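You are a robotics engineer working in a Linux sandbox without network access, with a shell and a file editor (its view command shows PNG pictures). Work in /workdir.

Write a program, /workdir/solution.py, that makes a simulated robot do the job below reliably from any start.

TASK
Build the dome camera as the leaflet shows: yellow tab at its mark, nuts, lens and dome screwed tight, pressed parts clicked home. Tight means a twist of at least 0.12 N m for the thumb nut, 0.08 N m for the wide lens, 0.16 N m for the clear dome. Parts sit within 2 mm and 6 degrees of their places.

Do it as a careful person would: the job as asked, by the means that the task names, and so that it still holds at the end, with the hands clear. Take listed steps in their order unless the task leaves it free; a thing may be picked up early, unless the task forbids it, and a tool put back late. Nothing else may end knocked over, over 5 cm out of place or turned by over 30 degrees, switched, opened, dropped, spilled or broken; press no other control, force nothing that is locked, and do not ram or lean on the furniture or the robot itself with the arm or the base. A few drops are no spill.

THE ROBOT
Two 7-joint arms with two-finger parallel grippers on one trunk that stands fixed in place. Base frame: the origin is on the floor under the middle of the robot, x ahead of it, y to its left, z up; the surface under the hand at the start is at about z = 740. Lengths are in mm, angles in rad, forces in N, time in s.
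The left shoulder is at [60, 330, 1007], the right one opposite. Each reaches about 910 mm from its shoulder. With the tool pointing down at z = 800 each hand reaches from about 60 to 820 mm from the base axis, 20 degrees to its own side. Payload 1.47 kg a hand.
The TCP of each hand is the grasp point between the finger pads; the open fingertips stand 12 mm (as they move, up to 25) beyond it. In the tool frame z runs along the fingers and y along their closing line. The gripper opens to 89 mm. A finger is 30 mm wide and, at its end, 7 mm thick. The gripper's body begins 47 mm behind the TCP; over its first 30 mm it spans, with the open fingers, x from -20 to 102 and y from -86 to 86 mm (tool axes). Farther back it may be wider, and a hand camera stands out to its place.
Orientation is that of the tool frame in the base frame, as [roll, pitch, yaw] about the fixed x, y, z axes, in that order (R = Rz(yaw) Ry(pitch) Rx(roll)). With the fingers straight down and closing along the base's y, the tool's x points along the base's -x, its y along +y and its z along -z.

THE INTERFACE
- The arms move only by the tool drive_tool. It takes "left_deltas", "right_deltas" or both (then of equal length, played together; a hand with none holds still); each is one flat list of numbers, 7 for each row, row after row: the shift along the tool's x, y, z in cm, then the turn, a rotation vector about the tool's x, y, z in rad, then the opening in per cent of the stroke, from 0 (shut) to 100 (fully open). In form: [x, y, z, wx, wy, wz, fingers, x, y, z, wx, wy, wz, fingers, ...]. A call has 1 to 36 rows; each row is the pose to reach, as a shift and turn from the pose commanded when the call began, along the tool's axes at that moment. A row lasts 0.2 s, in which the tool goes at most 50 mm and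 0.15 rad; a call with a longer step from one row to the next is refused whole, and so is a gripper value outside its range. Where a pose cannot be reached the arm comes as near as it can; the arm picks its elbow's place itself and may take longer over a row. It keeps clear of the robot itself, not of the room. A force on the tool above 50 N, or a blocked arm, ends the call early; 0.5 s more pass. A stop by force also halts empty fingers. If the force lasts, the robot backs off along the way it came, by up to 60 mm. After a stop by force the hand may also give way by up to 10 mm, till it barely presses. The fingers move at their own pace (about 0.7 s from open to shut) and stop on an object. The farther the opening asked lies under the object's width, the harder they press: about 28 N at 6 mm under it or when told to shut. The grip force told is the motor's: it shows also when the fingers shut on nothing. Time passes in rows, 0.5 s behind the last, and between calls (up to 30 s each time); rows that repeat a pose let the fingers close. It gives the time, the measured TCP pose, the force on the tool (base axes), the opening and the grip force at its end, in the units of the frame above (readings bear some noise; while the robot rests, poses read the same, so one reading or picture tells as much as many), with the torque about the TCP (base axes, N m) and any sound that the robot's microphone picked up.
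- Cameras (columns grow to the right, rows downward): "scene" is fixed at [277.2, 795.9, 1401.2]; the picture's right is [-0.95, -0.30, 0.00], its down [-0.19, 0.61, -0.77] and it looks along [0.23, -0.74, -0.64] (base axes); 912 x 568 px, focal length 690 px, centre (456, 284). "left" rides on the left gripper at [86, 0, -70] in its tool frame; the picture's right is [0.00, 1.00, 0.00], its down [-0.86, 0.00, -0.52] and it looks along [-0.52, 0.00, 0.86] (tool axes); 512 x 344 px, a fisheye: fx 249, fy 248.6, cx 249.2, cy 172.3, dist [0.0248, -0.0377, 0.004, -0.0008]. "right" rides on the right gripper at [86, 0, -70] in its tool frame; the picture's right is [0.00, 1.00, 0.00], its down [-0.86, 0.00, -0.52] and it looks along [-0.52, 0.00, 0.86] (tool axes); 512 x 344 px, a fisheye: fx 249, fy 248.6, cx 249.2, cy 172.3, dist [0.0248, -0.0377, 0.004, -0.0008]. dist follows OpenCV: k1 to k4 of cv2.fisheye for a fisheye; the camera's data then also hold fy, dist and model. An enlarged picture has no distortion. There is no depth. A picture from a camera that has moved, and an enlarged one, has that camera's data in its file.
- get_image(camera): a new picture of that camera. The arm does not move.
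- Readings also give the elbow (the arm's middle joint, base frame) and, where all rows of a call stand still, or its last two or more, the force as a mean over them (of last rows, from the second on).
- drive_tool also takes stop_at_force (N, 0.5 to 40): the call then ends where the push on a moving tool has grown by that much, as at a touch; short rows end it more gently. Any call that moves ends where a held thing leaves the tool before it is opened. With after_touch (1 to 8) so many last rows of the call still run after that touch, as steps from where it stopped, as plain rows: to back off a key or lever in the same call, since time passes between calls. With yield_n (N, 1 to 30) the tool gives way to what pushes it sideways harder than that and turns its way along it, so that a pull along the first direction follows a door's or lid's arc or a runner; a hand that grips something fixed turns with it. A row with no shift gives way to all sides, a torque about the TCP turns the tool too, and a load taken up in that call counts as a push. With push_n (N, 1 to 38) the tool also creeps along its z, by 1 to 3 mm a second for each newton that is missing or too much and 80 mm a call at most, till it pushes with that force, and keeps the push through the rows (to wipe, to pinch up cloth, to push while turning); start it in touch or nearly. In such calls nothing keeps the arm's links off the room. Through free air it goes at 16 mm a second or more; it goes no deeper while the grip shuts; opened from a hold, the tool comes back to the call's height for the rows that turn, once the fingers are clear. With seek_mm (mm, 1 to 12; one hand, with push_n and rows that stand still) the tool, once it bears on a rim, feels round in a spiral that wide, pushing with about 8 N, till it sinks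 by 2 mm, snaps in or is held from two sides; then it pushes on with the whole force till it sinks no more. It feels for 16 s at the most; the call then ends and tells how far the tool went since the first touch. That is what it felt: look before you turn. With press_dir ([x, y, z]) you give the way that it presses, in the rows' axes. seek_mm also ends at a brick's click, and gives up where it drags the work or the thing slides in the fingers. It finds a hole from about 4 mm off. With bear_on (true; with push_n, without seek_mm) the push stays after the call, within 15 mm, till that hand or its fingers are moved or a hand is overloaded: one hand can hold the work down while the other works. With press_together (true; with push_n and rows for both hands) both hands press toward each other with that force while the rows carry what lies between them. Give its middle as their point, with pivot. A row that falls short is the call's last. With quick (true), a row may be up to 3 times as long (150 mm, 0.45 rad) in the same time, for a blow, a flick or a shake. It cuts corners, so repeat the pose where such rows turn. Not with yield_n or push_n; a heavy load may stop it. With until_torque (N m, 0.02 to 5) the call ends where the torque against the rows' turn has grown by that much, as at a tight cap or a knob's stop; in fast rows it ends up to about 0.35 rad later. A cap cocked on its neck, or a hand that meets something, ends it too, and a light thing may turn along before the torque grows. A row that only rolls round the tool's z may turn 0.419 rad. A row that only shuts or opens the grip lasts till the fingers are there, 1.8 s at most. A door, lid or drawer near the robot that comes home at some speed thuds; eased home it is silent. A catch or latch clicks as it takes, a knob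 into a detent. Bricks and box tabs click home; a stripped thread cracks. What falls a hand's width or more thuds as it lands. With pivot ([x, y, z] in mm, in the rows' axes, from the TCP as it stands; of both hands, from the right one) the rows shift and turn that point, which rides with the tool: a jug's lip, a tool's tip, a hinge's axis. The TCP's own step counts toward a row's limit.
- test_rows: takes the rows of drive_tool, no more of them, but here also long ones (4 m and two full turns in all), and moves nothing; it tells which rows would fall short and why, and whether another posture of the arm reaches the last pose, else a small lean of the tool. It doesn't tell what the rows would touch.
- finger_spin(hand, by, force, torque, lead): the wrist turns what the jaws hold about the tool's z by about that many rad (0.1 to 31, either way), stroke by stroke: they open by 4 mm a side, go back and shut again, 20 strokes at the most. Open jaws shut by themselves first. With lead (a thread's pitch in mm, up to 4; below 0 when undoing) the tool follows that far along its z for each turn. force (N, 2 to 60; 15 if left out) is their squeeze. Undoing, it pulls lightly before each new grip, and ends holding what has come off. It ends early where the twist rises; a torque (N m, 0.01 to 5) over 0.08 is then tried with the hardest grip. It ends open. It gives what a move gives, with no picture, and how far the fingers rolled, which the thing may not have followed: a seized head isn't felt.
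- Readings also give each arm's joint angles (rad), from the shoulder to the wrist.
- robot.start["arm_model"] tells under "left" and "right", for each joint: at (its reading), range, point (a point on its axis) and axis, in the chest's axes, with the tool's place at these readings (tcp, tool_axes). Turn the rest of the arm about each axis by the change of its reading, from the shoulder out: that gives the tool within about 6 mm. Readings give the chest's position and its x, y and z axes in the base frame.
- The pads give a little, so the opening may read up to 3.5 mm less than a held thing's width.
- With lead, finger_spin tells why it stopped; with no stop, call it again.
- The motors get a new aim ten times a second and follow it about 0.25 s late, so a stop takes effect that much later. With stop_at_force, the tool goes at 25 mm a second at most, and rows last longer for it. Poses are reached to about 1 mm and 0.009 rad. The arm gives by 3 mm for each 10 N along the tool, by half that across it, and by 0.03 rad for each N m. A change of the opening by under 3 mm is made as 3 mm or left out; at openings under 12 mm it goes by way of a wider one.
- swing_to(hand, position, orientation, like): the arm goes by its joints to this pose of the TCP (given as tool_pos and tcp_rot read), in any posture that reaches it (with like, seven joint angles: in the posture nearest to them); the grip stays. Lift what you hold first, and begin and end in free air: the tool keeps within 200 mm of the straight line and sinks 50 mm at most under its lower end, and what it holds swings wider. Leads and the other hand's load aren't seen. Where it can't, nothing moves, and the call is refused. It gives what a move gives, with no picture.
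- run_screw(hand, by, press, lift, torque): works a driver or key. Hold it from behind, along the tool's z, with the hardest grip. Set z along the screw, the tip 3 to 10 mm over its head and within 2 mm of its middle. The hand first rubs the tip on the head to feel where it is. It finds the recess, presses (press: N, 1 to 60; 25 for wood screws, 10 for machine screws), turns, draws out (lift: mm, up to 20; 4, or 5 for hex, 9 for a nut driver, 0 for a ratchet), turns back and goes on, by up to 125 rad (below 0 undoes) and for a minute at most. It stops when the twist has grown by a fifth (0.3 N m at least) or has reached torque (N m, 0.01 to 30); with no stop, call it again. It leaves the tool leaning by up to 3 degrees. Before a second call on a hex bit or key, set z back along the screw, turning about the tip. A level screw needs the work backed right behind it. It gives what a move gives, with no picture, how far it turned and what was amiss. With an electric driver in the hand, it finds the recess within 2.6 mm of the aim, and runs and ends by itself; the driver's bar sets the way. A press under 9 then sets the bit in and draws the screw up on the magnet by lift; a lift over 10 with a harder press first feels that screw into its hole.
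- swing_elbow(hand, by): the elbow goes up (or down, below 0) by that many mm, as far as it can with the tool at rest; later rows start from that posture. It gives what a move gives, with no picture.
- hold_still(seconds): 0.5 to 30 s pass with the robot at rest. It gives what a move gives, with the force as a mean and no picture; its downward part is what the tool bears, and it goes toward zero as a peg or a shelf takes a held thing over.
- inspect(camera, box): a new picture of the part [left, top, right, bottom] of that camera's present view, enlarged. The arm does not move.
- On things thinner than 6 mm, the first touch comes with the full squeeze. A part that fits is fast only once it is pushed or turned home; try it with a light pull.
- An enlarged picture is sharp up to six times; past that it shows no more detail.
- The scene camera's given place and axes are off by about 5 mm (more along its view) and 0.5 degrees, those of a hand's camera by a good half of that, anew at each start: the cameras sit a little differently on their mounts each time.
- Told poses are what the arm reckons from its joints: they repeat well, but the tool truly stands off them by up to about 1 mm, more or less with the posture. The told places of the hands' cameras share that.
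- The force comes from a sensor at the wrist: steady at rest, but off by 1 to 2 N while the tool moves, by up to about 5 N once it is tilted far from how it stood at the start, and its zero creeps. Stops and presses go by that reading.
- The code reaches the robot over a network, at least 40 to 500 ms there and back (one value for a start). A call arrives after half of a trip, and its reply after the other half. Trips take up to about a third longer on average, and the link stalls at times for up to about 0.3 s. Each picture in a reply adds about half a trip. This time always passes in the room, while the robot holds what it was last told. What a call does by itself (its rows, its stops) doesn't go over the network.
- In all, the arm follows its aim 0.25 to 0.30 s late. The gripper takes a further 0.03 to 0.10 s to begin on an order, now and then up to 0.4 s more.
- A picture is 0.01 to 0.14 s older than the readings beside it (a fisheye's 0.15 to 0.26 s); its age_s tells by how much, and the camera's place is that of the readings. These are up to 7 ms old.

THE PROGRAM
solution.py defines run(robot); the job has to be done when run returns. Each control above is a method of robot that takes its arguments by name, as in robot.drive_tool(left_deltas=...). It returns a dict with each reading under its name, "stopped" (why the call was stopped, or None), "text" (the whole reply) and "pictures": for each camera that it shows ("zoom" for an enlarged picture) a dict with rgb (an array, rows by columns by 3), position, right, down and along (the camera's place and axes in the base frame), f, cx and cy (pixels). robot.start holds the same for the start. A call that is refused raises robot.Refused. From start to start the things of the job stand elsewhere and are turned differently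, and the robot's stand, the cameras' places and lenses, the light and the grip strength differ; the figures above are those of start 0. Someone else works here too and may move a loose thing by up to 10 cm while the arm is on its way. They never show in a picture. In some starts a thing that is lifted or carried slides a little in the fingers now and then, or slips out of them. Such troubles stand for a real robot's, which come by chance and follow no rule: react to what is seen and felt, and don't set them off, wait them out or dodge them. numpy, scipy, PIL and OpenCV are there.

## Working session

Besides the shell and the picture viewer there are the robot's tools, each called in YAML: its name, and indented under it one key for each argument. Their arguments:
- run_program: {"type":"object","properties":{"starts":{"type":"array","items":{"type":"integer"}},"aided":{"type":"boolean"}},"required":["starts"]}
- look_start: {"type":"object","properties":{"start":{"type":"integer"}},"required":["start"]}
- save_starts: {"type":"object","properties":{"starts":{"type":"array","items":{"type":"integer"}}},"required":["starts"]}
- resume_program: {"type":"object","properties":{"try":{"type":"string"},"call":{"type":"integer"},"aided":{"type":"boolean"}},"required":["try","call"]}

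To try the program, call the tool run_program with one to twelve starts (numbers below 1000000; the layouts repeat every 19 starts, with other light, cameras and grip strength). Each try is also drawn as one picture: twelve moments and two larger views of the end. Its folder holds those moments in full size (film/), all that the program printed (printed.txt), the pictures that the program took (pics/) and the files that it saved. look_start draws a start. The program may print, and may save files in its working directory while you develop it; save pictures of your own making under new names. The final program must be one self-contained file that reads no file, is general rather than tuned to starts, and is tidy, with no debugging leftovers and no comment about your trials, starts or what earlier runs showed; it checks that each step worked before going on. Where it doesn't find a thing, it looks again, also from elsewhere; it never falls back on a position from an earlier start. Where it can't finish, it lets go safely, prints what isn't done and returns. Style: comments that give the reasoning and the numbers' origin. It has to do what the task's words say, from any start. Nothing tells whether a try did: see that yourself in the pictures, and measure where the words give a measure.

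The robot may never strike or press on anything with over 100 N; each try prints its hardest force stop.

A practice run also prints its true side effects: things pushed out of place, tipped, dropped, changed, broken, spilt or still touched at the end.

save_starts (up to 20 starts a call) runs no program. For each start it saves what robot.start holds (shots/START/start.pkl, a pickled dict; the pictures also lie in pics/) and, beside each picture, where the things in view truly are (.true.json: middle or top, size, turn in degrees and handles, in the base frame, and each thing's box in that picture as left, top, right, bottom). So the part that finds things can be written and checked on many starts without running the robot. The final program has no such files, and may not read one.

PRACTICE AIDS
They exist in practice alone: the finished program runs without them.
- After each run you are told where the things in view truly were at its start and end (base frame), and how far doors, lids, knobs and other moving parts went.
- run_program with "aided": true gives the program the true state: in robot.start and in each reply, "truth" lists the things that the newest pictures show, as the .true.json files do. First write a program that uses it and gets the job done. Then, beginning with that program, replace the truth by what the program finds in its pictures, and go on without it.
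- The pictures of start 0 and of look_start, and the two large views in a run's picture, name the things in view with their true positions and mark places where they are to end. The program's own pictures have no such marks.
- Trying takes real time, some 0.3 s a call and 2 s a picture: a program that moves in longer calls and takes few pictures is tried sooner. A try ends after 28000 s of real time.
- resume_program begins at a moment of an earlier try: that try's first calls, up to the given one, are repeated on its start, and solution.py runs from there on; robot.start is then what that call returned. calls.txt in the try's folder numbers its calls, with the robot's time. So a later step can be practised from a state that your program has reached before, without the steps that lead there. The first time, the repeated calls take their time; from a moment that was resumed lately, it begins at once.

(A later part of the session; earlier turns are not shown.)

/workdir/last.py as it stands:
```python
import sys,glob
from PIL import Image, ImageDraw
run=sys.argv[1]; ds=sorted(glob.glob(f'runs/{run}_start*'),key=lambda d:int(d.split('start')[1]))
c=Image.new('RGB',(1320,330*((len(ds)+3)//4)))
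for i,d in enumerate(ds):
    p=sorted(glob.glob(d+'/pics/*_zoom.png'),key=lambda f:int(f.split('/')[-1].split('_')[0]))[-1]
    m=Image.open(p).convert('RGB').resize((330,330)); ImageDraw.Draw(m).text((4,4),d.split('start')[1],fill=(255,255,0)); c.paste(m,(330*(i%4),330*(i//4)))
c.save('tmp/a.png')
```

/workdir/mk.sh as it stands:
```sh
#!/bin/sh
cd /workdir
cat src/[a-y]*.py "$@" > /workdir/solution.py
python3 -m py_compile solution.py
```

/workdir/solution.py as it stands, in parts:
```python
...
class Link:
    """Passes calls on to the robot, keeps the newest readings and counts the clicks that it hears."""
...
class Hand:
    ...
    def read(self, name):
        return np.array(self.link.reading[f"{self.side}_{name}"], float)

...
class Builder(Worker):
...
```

resume_program:
  try: "050_start97"
  call: 1096

```text
start 97: the program ran to its end; ended at 2509 s after 172 calls; force stops 0; side effects: none; picture: runs/052_start97/film.png
truly, at the start (base frame, mm): camera base middle [517.0, 21.0, 752.0], turned -90.0 degrees; spacer sleeve middle [598.0, 31.0, 745.0], turned 163.0 degrees; spacer sleeve middle [480.0, 163.0, 753.0], turned 140.0 degrees; spacer sleeve middle [530.0, 402.0, 753.0], turned -23.0 degrees; round board middle [503.0, 309.0, 763.0], turned -103.0 degrees; drying capsule middle [384.0, 261.0, 755.0], turned -103.0 degrees; light seal middle [247.0, -44.0, 745.0], turned 104.0 degrees; dome liner middle [359.0, -284.0, 760.0], turned -72.0 degrees; thumb nut middle [418.0, 38.0, 746.0], turned 147.0 degrees; thumb nut middle [507.0, 215.0, 754.0], turned -176.0 degrees; thumb nut middle [417.0, 294.0, 754.0], turned -90.0 degrees; microphone middle [282.0, 406.0, 747.0], turned 66.0 degrees; radio card middle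 [371.0, 14.0, 743.0], turned -148.0 degrees; night module middle [396.0, 86.0, 750.0], turned -44.0 degrees; infrared ring middle [299.0, 42.0, 747.0], turned 23.0 degrees; wide lens middle [256.0, -210.0, 746.0], turned -28.0 degrees
truly, at the end (base frame, mm): camera base middle [520.0, 22.0, 752.0], turned 93.0 degrees; spacer sleeve middle [546.0, -7.0, 749.0], turned -20.0 degrees; spacer sleeve middle [543.0, 53.0, 749.0], turned -79.0 degrees; spacer sleeve middle [483.0, 20.0, 749.0], turned 116.0 degrees; round board middle [521.0, 22.0, 770.0], turned 93.0 degrees; drying capsule middle [502.0, 53.0, 764.0], turned -112.0 degrees; light seal middle [521.0, 21.0, 798.0], turned 139.0 degrees; dome liner middle [359.0, -284.0, 760.0], turned -72.0 degrees; thumb nut middle [545.0, -6.0, 763.0], turned -127.0 degrees; thumb nut middle [482.0, 20.0, 763.0], turned -123.0 degrees; thumb nut middle [542.0, 53.0, 763.0], turned -3.0 degrees; microphone middle [506.0, -11.0, 764.0], turned -36.0 degrees; radio card middle [557.0, 24.0, 764.0], turned -87.0 degrees; night module middle [521.0, 22.0, 791.0], turned 94.0 degrees; infrared ring middle [521.0, 22.0, 793.0], turned -6.0 degrees; wide lens middle [521.0, 22.0, 800.0], turned -80.0 degrees
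result True
```

```bash
cd /workdir && ./mk.sh && python3 - <<'E'
import glob,os,time
for run in ('045','046','047','050','051','052'):
    out=[]
    for d in sorted(glob.glob(f'runs/{run}_*')):
        ps=glob.glob(d+'/pics/*')
        ts=sorted(os.path.getmtime(p) for p in ps)
        t0=os.path.getmtime(d+'/solution.py'); last=open(d+'/calls.txt').read().strip().split('\n')[-1].split()
        if ts: out.append('%s:%ss first %.0f last %.0f film %.0f'%(d.split('start')[1],last[1],(ts[0]-t0)/60,(ts[-1]-t0)/60,(os.path.getmtime(d+'/film.png')-t0)/60))
    print(run,time.strftime('%H:%M',time.gmtime(t0)),'; '.join(out))
E
ls -la --time-style=full-iso runs/050_start98 runs/052_start97 | cut -c30-; uptime; sed -n 1,30p xlog.py
```

```text
 4096 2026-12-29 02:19:32.512249484 +0000 .
 4096 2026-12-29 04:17:11.101440785 +0000 ..
25139 1970-01-01 00:00:00.000000000 +0000 calls.txt
 4096 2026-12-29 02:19:32.381757784 +0000 film
69154 1970-01-01 00:00:00.000000000 +0000 film.png
12288 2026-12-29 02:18:07.067806759 +0000 pics
   26 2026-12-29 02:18:18.357761108 +0000 printed.txt
17866 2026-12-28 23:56:07.942500792 +0000 solution.py
51054 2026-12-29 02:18:18.357761108 +0000 trace.txt
80195 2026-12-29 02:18:07.077761615 +0000 views.jsonl



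 4096 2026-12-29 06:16:58.153118022 +0000 .
 4096 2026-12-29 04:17:11.101440785 +0000 ..
29320 1970-01-01 00:00:00.000000000 +0000 calls.txt
 4096 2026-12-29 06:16:58.137118023 +0000 film
22789 1970-01-01 00:00:00.000000000 +0000 film.png
89887 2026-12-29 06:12:41.693129539 +0000 hunts.pkl
 4096 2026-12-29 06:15:33.510211059 +0000 pics
   12 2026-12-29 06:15:33.697121815 +0000 printed.txt
21707 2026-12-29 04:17:11.111478845 +0000 solution.py
16863 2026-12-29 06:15:39.397121559 +0000 trace.txt
21741 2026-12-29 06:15:33.521121823 +0000 views.jsonl
 06:17:44 up 1 day,  9:13,  0 users,  load average: 0.01, 0.08, 0.06


# ---------------- development only: tracing ----------------
import time, pickle, os, traceback, json
np.set_printoptions(precision=2, suppress=True, linewidth=200)
_T=open('trace.txt','w',buffering=1); _S=dict(n=0,clock=0,depth=0,truth=[],link=None,fit=None,t0=time.time())
def log(*a): print('%4d %6.1f'%(_S['n'],_S['clock']),' '*_S['depth'],*a,file=_T)
_call0=Link.call
def _slouch(r,s):
    P=Pose(r[s+'_tool_pos'],Rotation.from_euler('xyz',r[s+'_tcp_rot']).as_matrix()); o=1 if s=='left' else -1
    return wrap(r[s+'_joint angles'][6]-o*(yaw_of(P)-heading(P.at-(60,330*o,0)))-math.pi)
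def _call(self,name,**k):
    _S['n']+=1; _S['link']=self
    before=self.reading
    try: r=_call0(self,name,**k)
    except Trouble as e: log('. REFUSED',name,str(e)[:200]); raise
    if 'clock' in r: _S['clock']=r['clock']
    if r.get('truth'): _S['truth']=r['truth']
    extra=' '.join(l for l in r['text'].split('\n') if not l.startswith(('left_','right_','chest','clock','left joints','right joints','stopped in','stops so','truth')))
    if name=='drive_tool':
        s='left' if 'left_deltas' in k else 'right'; o=' '.join('%s=%s'%(a[:5],b) for a,b in k.items() if not a.endswith('deltas') and a not in('press_dir','quick'))
        P=Pose(r[s+'_tool_pos'],Rotation.from_euler('xyz',r[s+'_tcp_rot']).as_matrix())
        log('.',s[0].upper(),len(k[s+'_deltas'])//7,P.at,'y%.2f l%.2f w%.2f s%.2f'%(yaw_of(P),P.lean,r[s+'_joint angles'][6],_slouch(r,s)),'g%.1f/%.0f'%(r[s+'_finger_gap'],r.get(s+'_gripper_force',0)),np.array(r[s+'_ft_force']),o or '',('STOP '+r['stopped'].split('; the comm')[0].replace('stopped in ','').replace('the force on the tool changed by as much as was asked','force').replace('the torque grew by the amount asked','torque').replace(' (%s hand)'%s,'')[:110]) if r['stopped'] else '',extra[:140])
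    elif name=='swing_to': s=k['hand']; log('. SWING',s,np.array(before[s+'_joint angles']),'->',np.array(r[s+'_joint angles']),'want',np.array(k['like']),np.array(r[s+'_tool_pos'])-before[s+'_tool_pos'],r['stopped'] or '',extra[:100])
    elif name=='swing_elbow': s=k['hand']; log('. ELBOW',s,'%.2f -> %.2f'%(_slouch(before,s),_slouch(r,s)),np.array(r[s+'_tool_pos'])-before[s+'_tool_pos'],r['stopped'] or '',extra[:100])
    elif 'heard' in extra: log('.',name,extra[-80:])
    return r
Link.call=_call
_view0=Hand.view; _V=open('views.jsonl','w',buffering=1)
def _view(self,box):Traceback (most recent call last):
  File "<stdin>", line 7, in <module>
  File "<frozen genericpath>", line 91, in getmtime
FileNotFoundError: [Errno 2] No such file or directory: 'runs/045_start10/solution.py'
```

```bash
cd /workdir && python3 - <<'E'
import glob,os,time
for run in ('040','041','042','043','044','045','046','047','050'):
    out=[]; t0=0
    for d in sorted(glob.glob(f'runs/{run}_*')):
        try:
            t0=os.path.getmtime(d+'/solution.py'); last=open(d+'/calls.txt').read().strip().split('\n')[-1].split()
            out.append('%ds/%.0f+%.0f'%(float(last[1]),(os.path.getmtime(d+'/printed.txt')-t0)/60,(os.path.getmtime(d+'/film')-os.path.getmtime(d+'/printed.txt'))/60))
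        except Exception as e: pass
    print(run,time.strftime('%H:%M',time.gmtime(t0)),' '.join(out))
E
grep -n "time\.\|_S\['t0'\]" xlog.py | cut -c1-160; tail -2 runs/050_start98/trace.txt | cut -c1-150; cat runs/050_start98/printed.txt; grep -n "class Link" -A32 src/d_hand.py
```

```text
040 09:45 437s/0+1
041 09:47 644s/22+1
042 11:02 654s/0+16 474s/0+12 517s/0+13 407s/0+11 480s/0+11 423s/0+10
043 11:23 1843s/96+2 2410s/125+1 2318s/115+1 1858s/99+2 3619s/191+1 2965s/131+1 2664s/136+1 2473s/134+1 2134s/111+2 2671s/135+1 1896s/104+1 1997s/106+1
044 15:24 868s/0+38 891s/0+35 913s/0+37 1376s/0+55 824s/0+36 1026s/0+43 643s/0+26 793s/0+34 766s/0+34 820s/0+35 861s/0+38 186s/8+1
045 00:00 
046 16:30 2213s/159+1 2363s/167+1 2488s/173+1 2167s/158+1 2327s/166+1 2312s/161+1 2070s/155+1 2049s/158+1 2176s/163+1 2392s/163+1 2322s/163+1 2336s/162+1
047 19:36 3188s/139+1 2190s/101+1 2480s/111+1 2515s/114+1 2891s/114+1 2002s/96+1 2551s/110+1 2473s/112+1 2412s/113+1 2154s/103+1 3716s/119+2 1852s/47+1
050 23:56 3259s/178+2 2416s/141+1 2156s/132+1 2024s/131+1 2311s/137+2 2156s/128+1 1915s/123+1 3464s/176+2 2947s/198+1 4600s/189+3 2279s/142+1 5196s/206+3
6:_T=open('trace.txt','w',buffering=1); _S=dict(n=0,clock=0,depth=0,truth=[],link=None,fit=None,t0=time.time())
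99:    t0=time.process_time(); t=_hunt0(views,part,spots)
102:    log('HUNT',part.name,'flat' if t.kind is FLAT_CARD else '',[v.n for v in views],'levels',[round(r[0,2]) for r in spots],'at',mid,'axis',t.pose.axes[:,2]
109:    finally: log('END real %.0f cpu %.0f'%(time.time()-_S['t0'],time.process_time()))
1090 2279.2   . R 14 [ 379.6 -379.9  979.1] y1.88 l0.00 w1.29 s0.18 g75.3/0 [0.  0.9 0.4]   
1090 2279.2  END real 8529 cpu 205
The dome camera is built.
72:class Link:
73-    """Passes calls on to the robot, keeps the newest readings and counts the clicks that it hears."""
74-
75-    def __init__(self, robot):
76-        self.robot, self.reading, self.clicks = robot, robot.start, 0
77-
78-    def call(self, name, **arguments):
79-        try:
80-            reply = getattr(self.robot, name)(**arguments)
81-        except self.robot.Refused as refusal:
82-            raise Trouble(f"a move was refused: {refusal}") from refusal
83-        self.clicks += bool(re.search(r"^heard:.*(snap|click)", reply["text"], re.MULTILINE))
84-        if "left_tool_pos" in reply:
85-            self.reading = reply
86-        return reply
87-
88-
89-class Arm:
90-    """An arm's joints, by the robot's own model. The trunk stands upright, so the chest's axes are the base's."""
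91-
92-    def __init__(self, model, chest):
93-        self.zero, self.limits = np.array(model["at"]), np.array(model["range"]).T
94-        self.points, self.axes = np.add(model["point"], chest), unit(np.array(model["axis"]))
95-        axes = Rotation.from_matrix(np.transpose(model["tool_axes"])).as_matrix()
96-        self.home = Pose(np.add(model["tcp"], chest), axes)
97-
98-    def tool(self, joints):
99-        pose = Pose()
100-        for point, axis, change in zip(self.points, self.axes, joints - self.zero):
101-            spin = turn(change * axis)
102-            pose = pose * Pose(point - spin @ point, spin)
103-        return pose * self.home
104-
```

```bash
cd /workdir && cp solution.py tmp/final_solution.py && cat > tmp/cap.py <<'E'


import time
_t0, _call, _run, _twist_on = time.time(), Link.call, run, Builder.twist_on
class _Late(BaseException): pass
def _timed(self, name, **k):
    if time.time() - _t0 > 7560: raise _Late
    return _call(self, name, **k)
def _logged(self, hand, axis, thread, zero, most):
    peak = _twist_on(self, hand, axis, thread, zero, most)
    with open('twists.txt', 'a') as f: print(thread.width, len(self.bench.finished), round(peak, 3), file=f)
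    return peak
Link.call, Builder.twist_on = _timed, _logged
def run(robot):
    try: _run(robot)
    except _Late: print('CUT by the real-time cap')
E
./mk.sh tmp/cap.py && python3 -c "import solution; print(solution.run)"
```

```text
<function run at 0x7f7b7a2c82c0>
```

run_program:
  starts: [104,105,106,107,108,109]

```text
start 104: the program ran to its end; ended at 1944 s after 981 calls; force stops 0; side effects: dome board is still touched; dome nut0 is still touched; picture: runs/053_start104/film.png
truly, at the start (base frame, mm): camera base middle [506.0, -92.0, 752.0], turned -176.0 degrees; spacer sleeve middle [326.0, -123.0, 745.0], turned -116.0 degrees; spacer sleeve middle [548.0, 317.0, 745.0], turned -74.0 degrees; spacer sleeve middle [418.0, 203.0, 753.0], turned -123.0 degrees; round board middle [559.0, 159.0, 763.0], turned -142.0 degrees; drying capsule middle [410.0, 249.0, 755.0], turned -134.0 degrees; light seal middle [322.0, -478.0, 745.0], turned -77.0 degrees; dome liner middle [524.0, -302.0, 760.0], turned 31.0 degrees; thumb nut middle [527.0, 13.0, 754.0], turned -173.0 degrees; thumb nut middle [444.0, 103.0, 754.0], turned 11.0 degrees; thumb nut middle [429.0, 162.0, 754.0], turned 154.0 degrees; microphone middle [388.0, -73.0, 747.0], turned -22.0 degrees; radio card middle [607.0, 13.0, 751.0], turned 95.0 degrees; night module middle [659.0, -104.0, 750.0], turned 64.0 degrees; infrared ring middle [333.0, -319.0, 747.0], turned -97.0 degrees; wide lens middle [398.0, -420.0, 754.0], turned -20.0 degrees
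truly, at the end (base frame, mm): camera base middle [520.0, -104.0, 752.0], turned -8.0 degrees; spacer sleeve middle [486.0, -123.0, 749.0], turned 41.0 degrees; spacer sleeve middle [546.0, -131.0, 749.0], turned 59.0 degrees; spacer sleeve middle [524.0, -66.0, 749.0], turned 13.0 degrees; round board middle [519.0, -103.0, 769.0], turned -8.0 degrees; drying capsule middle [410.0, 249.0, 755.0], turned -134.0 degrees; light seal middle [322.0, -478.0, 745.0], turned -77.0 degrees; dome liner middle [524.0, -302.0, 760.0], turned 31.0 degrees; thumb nut middle [546.0, -131.0, 762.0], turned -136.0 degrees; thumb nut middle [525.0, -66.0, 762.0], turned 70.0 degrees; thumb nut middle [487.0, -123.0, 762.0], turned 43.0 degrees; microphone middle [388.0, -73.0, 747.0], turned -22.0 degrees; radio card middle [607.0, 13.0, 751.0], turned 95.0 degrees; night module middle [659.0, -104.0, 750.0], turned 64.0 degrees; infrared ring middle [333.0, -319.0, 747.0], turned -97.0 degrees; wide lens middle [398.0, -420.0, 754.0], turned -20.0 degrees
thumb nut: the thumb nut does not get tight
thumb nut: the fingers do not get round the part
CUT by the real-time cap

start 105: the program ran to its end; ended at 2105 s after 1037 calls; force stops 0; side effects: none; picture: runs/053_start105/film.png
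truly, at the start (base frame, mm): camera base middle [551.0, 21.0, 752.0], turned -74.0 degrees; spacer sleeve middle [630.0, 123.0, 745.0], turned -90.0 degrees; spacer sleeve middle [421.0, 126.0, 745.0], turned 108.0 degrees; spacer sleeve middle [420.0, 61.0, 745.0], turned -102.0 degrees; round board middle [539.0, 406.0, 763.0], turned -43.0 degrees; drying capsule middle [398.0, 236.0, 755.0], turned 21.0 degrees; light seal middle [305.0, -174.0, 745.0], turned -150.0 degrees; dome liner middle [492.0, -163.0, 760.0], turned -112.0 degrees; thumb nut middle [492.0, 235.0, 754.0], turned 116.0 degrees; thumb nut middle [496.0, 297.0, 754.0], turned 120.0 degrees; thumb nut middle [431.0, 344.0, 754.0], turned -160.0 degrees; microphone middle [375.0, 454.0, 755.0], turned -79.0 degrees; radio card middle [357.0, 90.0, 743.0], turned 121.0 degrees; night module middle [531.0, 214.0, 758.0], turned -77.0 degrees; infrared ring middle [433.0, 6.0, 747.0], turned 82.0 degrees; wide lens middle [378.0, -210.0, 754.0], turned -178.0 degrees
truly, at the end (base frame, mm): camera base middle [548.0, 42.0, 752.0], turned 79.0 degrees; spacer sleeve middle [577.0, 67.0, 749.0], turned 59.0 degrees; spacer sleeve middle [511.0, 50.0, 749.0], turned -96.0 degrees; spacer sleeve middle [565.0, 8.0, 749.0], turned 40.0 degrees; round board middle [548.0, 42.0, 770.0], turned 79.0 degrees; drying capsule middle [538.0, 77.0, 764.0], turned 26.0 degrees; light seal middle [548.0, 42.0, 798.0], turned -161.0 degrees; dome liner middle [548.0, 43.0, 793.0], turned -94.0 degrees; thumb nut middle [576.0, 67.0, 763.0], turned -174.0 degrees; thumb nut middle [565.0, 9.0, 763.0], turned 94.0 degrees; thumb nut middle [510.0, 50.0, 763.0], turned 37.0 degrees; microphone middle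 [525.0, 14.0, 764.0], turned -121.0 degrees; radio card middle [583.0, 35.0, 764.0], turned -102.0 degrees; night module middle [548.0, 42.0, 791.0], turned 79.0 degrees; infrared ring middle [548.0, 42.0, 793.0], turned 100.0 degrees; wide lens middle [548.0, 42.0, 800.0], turned 168.0 degrees
The dome camera is built.

start 106: the program ran to its end; ended at 2430 s after 1092 calls; force stops 0; side effects: dome shell is still touched; dome bubble is still touched; picture: runs/053_start106/film.png
truly, at the start (base frame, mm): camera base middle [511.0, 86.0, 752.0], turned 7.0 degrees; spacer sleeve middle [305.0, 269.0, 745.0], turned 15.0 degrees; spacer sleeve middle [423.0, 130.0, 745.0], turned -21.0 degrees; spacer sleeve middle [433.0, 551.0, 745.0], turned 158.0 degrees; round board middle [549.0, 360.0, 763.0], turned -156.0 degrees; drying capsule middle [441.0, 304.0, 755.0], turned 149.0 degrees; light seal middle [325.0, -202.0, 745.0], turned -136.0 degrees; dome liner middle [522.0, -84.0, 760.0], turned -25.0 degrees; thumb nut middle [519.0, 175.0, 746.0], turned -151.0 degrees; thumb nut middle [415.0, 267.0, 754.0], turned 75.0 degrees; thumb nut middle [428.0, 372.0, 754.0], turned -161.0 degrees; microphone middle [312.0, 435.0, 747.0], turned 42.0 degrees; radio card middle [490.0, 446.0, 751.0], turned -166.0 degrees; night module middle [488.0, 232.0, 758.0], turned -70.0 degrees; infrared ring middle [345.0, 89.0, 747.0], turned -43.0 degrees; wide lens middle [387.0, -139.0, 754.0], turned -6.0 degrees
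truly, at the end (base frame, mm): camera base middle [505.0, 84.0, 752.0], turned 84.0 degrees; spacer sleeve middle [526.0, 52.0, 749.0], turned 62.0 degrees; spacer sleeve middle [468.0, 88.0, 749.0], turned 50.0 degrees; spacer sleeve middle [532.0, 111.0, 749.0], turned -158.0 degrees; round board middle [505.0, 84.0, 770.0], turned 84.0 degrees; drying capsule middle [492.0, 117.0, 764.0], turned 144.0 degrees; light seal middle [506.0, 84.0, 798.0], turned -145.0 degrees; dome liner middle [505.0, 84.0, 793.0], turned -2.0 degrees; thumb nut middle [532.0, 111.0, 763.0], turned 106.0 degrees; thumb nut middle [526.0, 52.0, 763.0], turned 57.0 degrees; thumb nut middle [467.0, 88.0, 763.0], turned 49.0 degrees; microphone middle [486.0, 54.0, 764.0], turned 5.0 degrees; radio card middle [541.0, 80.0, 764.0], turned -96.0 degrees; night module middle [505.0, 84.0, 791.0], turned 84.0 degrees; infrared ring middle [505.0, 84.0, 793.0], turned -35.0 degrees; wide lens middle [505.0, 84.0, 800.0], turned -4.0 degrees
thumb nut: the base with its board is not where it was
CUT by the real-time cap

start 107: the program ran to its end; ended at 2568 s after 1199 calls; force stops 0; side effects: dome liner is still touched; picture: runs/053_start107/film.png
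truly, at the start (base frame, mm): camera base middle [603.0, 25.0, 752.0], turned -179.0 degrees; spacer sleeve middle [469.0, -1.0, 745.0], turned -84.0 degrees; spacer sleeve middle [467.0, 267.0, 745.0], turned -120.0 degrees; spacer sleeve middle [598.0, 312.0, 753.0], turned 168.0 degrees; round board middle [767.0, 242.0, 763.0], turned -157.0 degrees; drying capsule middle [579.0, 247.0, 755.0], turned 101.0 degrees; light seal middle [544.0, -425.0, 753.0], turned -39.0 degrees; dome liner middle [535.0, -90.0, 752.0], turned -2.0 degrees; thumb nut middle [674.0, 169.0, 754.0], turned -163.0 degrees; thumb nut middle [657.0, 200.0, 754.0], turned -91.0 degrees; thumb nut middle [634.0, 303.0, 754.0], turned -144.0 degrees; microphone middle [576.0, 203.0, 755.0], turned 86.0 degrees; radio card middle [542.0, 366.0, 751.0], turned -80.0 degrees; night module middle [472.0, 223.0, 750.0], turned 170.0 degrees; infrared ring middle [465.0, -153.0, 747.0], turned -86.0 degrees; wide lens middle [566.0, -317.0, 754.0], turned -88.0 degrees
truly, at the end (base frame, mm): camera base middle [587.0, 18.0, 752.0], turned 103.0 degrees; spacer sleeve middle [550.0, 10.0, 749.0], turned -168.0 degrees; spacer sleeve middle [617.0, -6.0, 749.0], turned -167.0 degrees; round board middle [587.0, 18.0, 770.0], turned 103.0 degrees; drying capsule middle [563.0, 45.0, 764.0], turned 83.0 degrees; light seal middle [587.0, 18.0, 798.0], turned -87.0 degrees; dome liner middle [587.0, 18.0, 793.0], turned 10.0 degrees; thumb nut middle [616.0, -6.0, 763.0], turned 169.0 degrees; thumb nut middle [603.0, 52.0, 763.0], turned 10.0 degrees; thumb nut middle [549.0, 9.0, 763.0], turned 79.0 degrees; microphone middle [577.0, -17.0, 764.0], turned 68.0 degrees; radio card middle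 [622.0, 26.0, 764.0], turned -77.0 degrees; night module middle [587.0, 18.0, 791.0], turned 103.0 degrees; infrared ring middle [587.0, 18.0, 793.0], turned -90.0 degrees; wide lens middle [587.0, 18.0, 800.0], turned -68.0 degrees; camera shell middle [587.0, 18.0, 765.0], turned 67.0 degrees
spacer sleeve: the fingers do not get round the part
light seal: the right hand was stopped on its way: stopped in row 10 (right hand): the held thing left the tool; the commanded pose is now the measured one
light seal: the right hand was stopped on its way: stopped in row 11 (right hand): the held thing left the tool; the commanded pose is now the measured one
CUT by the real-time cap

start 108: the program ran to its end; ended at 2232 s after 1204 calls; force stops 0; side effects: none; picture: runs/053_start108/film.png
truly, at the start (base frame, mm): camera base middle [553.0, -65.0, 752.0], turned 101.0 degrees; spacer sleeve middle [585.0, 297.0, 753.0], turned -9.0 degrees; spacer sleeve middle [368.0, 407.0, 745.0], turned 21.0 degrees; spacer sleeve middle [355.0, -87.0, 745.0], turned -57.0 degrees; round board middle [506.0, 283.0, 763.0], turned -103.0 degrees; drying capsule middle [422.0, 284.0, 755.0], turned 164.0 degrees; light seal middle [304.0, -345.0, 745.0], turned -22.0 degrees; dome liner middle [395.0, -364.0, 760.0], turned 98.0 degrees; thumb nut middle [470.0, 48.0, 746.0], turned -146.0 degrees; thumb nut middle [409.0, 218.0, 754.0], turned 113.0 degrees; thumb nut middle [425.0, 255.0, 754.0], turned -92.0 degrees; microphone middle [414.0, 58.0, 747.0], turned -70.0 degrees; radio card middle [357.0, 49.0, 743.0], turned -41.0 degrees; night module middle [444.0, 175.0, 758.0], turned 154.0 degrees; infrared ring middle [316.0, -196.0,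 747.0], turned 83.0 degrees; wide lens middle [403.0, -295.0, 754.0], turned -89.0 degrees
truly, at the end (base frame, mm): camera base middle [553.0, -39.0, 752.0], turned 112.0 degrees; spacer sleeve middle [587.0, -57.0, 749.0], turned -46.0 degrees; spacer sleeve middle [564.0, -1.0, 749.0], turned 179.0 degrees; spacer sleeve middle [519.0, -52.0, 749.0], turned -37.0 degrees; round board middle [554.0, -39.0, 770.0], turned 112.0 degrees; drying capsule middle [527.0, -15.0, 764.0], turned 157.0 degrees; light seal middle [554.0, -38.0, 798.0], turned -28.0 degrees; dome liner middle [554.0, -38.0, 793.0], turned 133.0 degrees; thumb nut middle [518.0, -53.0, 763.0], turned 129.0 degrees; thumb nut middle [586.0, -57.0, 763.0], turned 135.0 degrees; thumb nut middle [564.0, -2.0, 763.0], turned 153.0 degrees; microphone middle [550.0, -74.0, 764.0], turned -47.0 degrees; radio card middle [587.0, -25.0, 764.0], turned -68.0 degrees; night module middle [554.0, -39.0, 791.0], turned 113.0 degrees; infrared ring middle [554.0, -39.0, 793.0], turned 87.0 degrees; wide lens middle [554.0, -39.0, 800.0], turned -63.0 degrees
spacer sleeve: the fingers do not get round the part
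night module: the night module has slid in the fingers
night module: the night module is turned another way than it seemed
The dome camera is built.

start 109: the program ran to its end; ended at 2508 s after 1278 calls; force stops 0; side effects: dome shell is still touched; picture: runs/053_start109/film.png
truly, at the start (base frame, mm): camera base middle [661.0, -18.0, 752.0], turned -95.0 degrees; spacer sleeve middle [371.0, 351.0, 745.0], turned 87.0 degrees; spacer sleeve middle [449.0, 321.0, 753.0], turned -27.0 degrees; spacer sleeve middle [468.0, -9.0, 745.0], turned -54.0 degrees; round board middle [618.0, 309.0, 763.0], turned -73.0 degrees; drying capsule middle [503.0, 246.0, 755.0], turned -79.0 degrees; light seal middle [481.0, -391.0, 753.0], turned 4.0 degrees; dome liner middle [491.0, -175.0, 760.0], turned 149.0 degrees; thumb nut middle [439.0, 66.0, 746.0], turned -104.0 degrees; thumb nut middle [527.0, 173.0, 754.0], turned 89.0 degrees; thumb nut middle [512.0, 289.0, 754.0], turned 18.0 degrees; microphone middle [518.0, 131.0, 755.0], turned -153.0 degrees; radio card middle [511.0, -19.0, 743.0], turned 83.0 degrees; night module middle [677.0, 184.0, 758.0], turned 11.0 degrees; infrared ring middle [398.0, -415.0, 747.0], turned -37.0 degrees; wide lens middle [492.0, -316.0, 754.0], turned -26.0 degrees
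truly, at the end (base frame, mm): camera base middle [600.0, 6.0, 752.0], turned 65.0 degrees; spacer sleeve middle [634.0, 23.0, 749.0], turned -143.0 degrees; spacer sleeve middle [609.0, -31.0, 749.0], turned 93.0 degrees; spacer sleeve middle [566.0, 22.0, 749.0], turned 115.0 degrees; round board middle [600.0, 6.0, 770.0], turned 65.0 degrees; drying capsule middle [599.0, 42.0, 764.0], turned -102.0 degrees; light seal middle [601.0, 6.0, 798.0], turned 33.0 degrees; dome liner middle [600.0, 6.0, 793.0], turned 167.0 degrees; thumb nut middle [565.0, 22.0, 763.0], turned 176.0 degrees; thumb nut middle [608.0, -31.0, 763.0], turned 80.0 degrees; thumb nut middle [633.0, 23.0, 763.0], turned 84.0 degrees; microphone middle [571.0, -16.0, 764.0], turned -72.0 degrees; radio card middle [633.0, -9.0, 764.0], turned -115.0 degrees; night module middle [600.0, 6.0, 791.0], turned 65.0 degrees; infrared ring middle [600.0, 6.0, 793.0], turned -10.0 degrees; wide lens middle [600.0, 6.0, 800.0], turned -14.0 degrees
spacer sleeve: the left hand was stopped on its way: stopped in row 12 (left hand): the held thing left the tool; the commanded pose is now the measured one
radio card: the right hand was stopped on its way: stopped in row 11 (right hand): the held thing left the tool; the commanded pose is now the measured one
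light seal: the right hand was stopped on its way: stopped in row 10 (right hand): the held thing left the tool; the commanded pose is now the measured one
CUT by the real-time cap
```

```bash
cd /workdir && ./mk.sh && cmp solution.py tmp/final_solution.py && tail -6 solution.py && python3 - <<'E'
import glob,collections
for d in sorted(glob.glob('runs/053_*')):
    m=collections.OrderedDict()
    try:
        for l in open(d+'/twists.txt'):
            w,n,p=l.split(); m[w,n]=max(m.get((w,n),0),float(p))
    except OSError: pass
    print(d,[(w,p) for (w,n),p in m.items()])
E
timeout 40 python3 last.py 053
```

```text
def run(robot):
    builder = Builder(robot)
    undone = list(itertools.dropwhile(builder.see_through, STEPS))
    builder.withdraw()
    print("Not done: " + ", ".join(step.kind.name for step in undone) if undone else "The dome camera is built.")
runs/053_start104 [('15', 0.23), ('15', 0.209), ('15', 0.022)]
runs/053_start105 [('15', 0.22), ('15', 0.195), ('15', 0.193), ('30', 0.154), ('59', 0.242)]
runs/053_start106 [('15', 0.192), ('15', 0.213), ('15', 0.229), ('30', 0.182)]
runs/053_start107 [('15', 0.205), ('15', 0.236), ('15', 0.188), ('30', 0.138)]
runs/053_start108 [('15', 0.205), ('15', 0.173), ('15', 0.223), ('30', 0.176), ('59', 0.349)]
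runs/053_start109 [('15', 0.192), ('15', 0.182), ('15', 0.219), ('30', 0.144), ('59', 0.264)]
```

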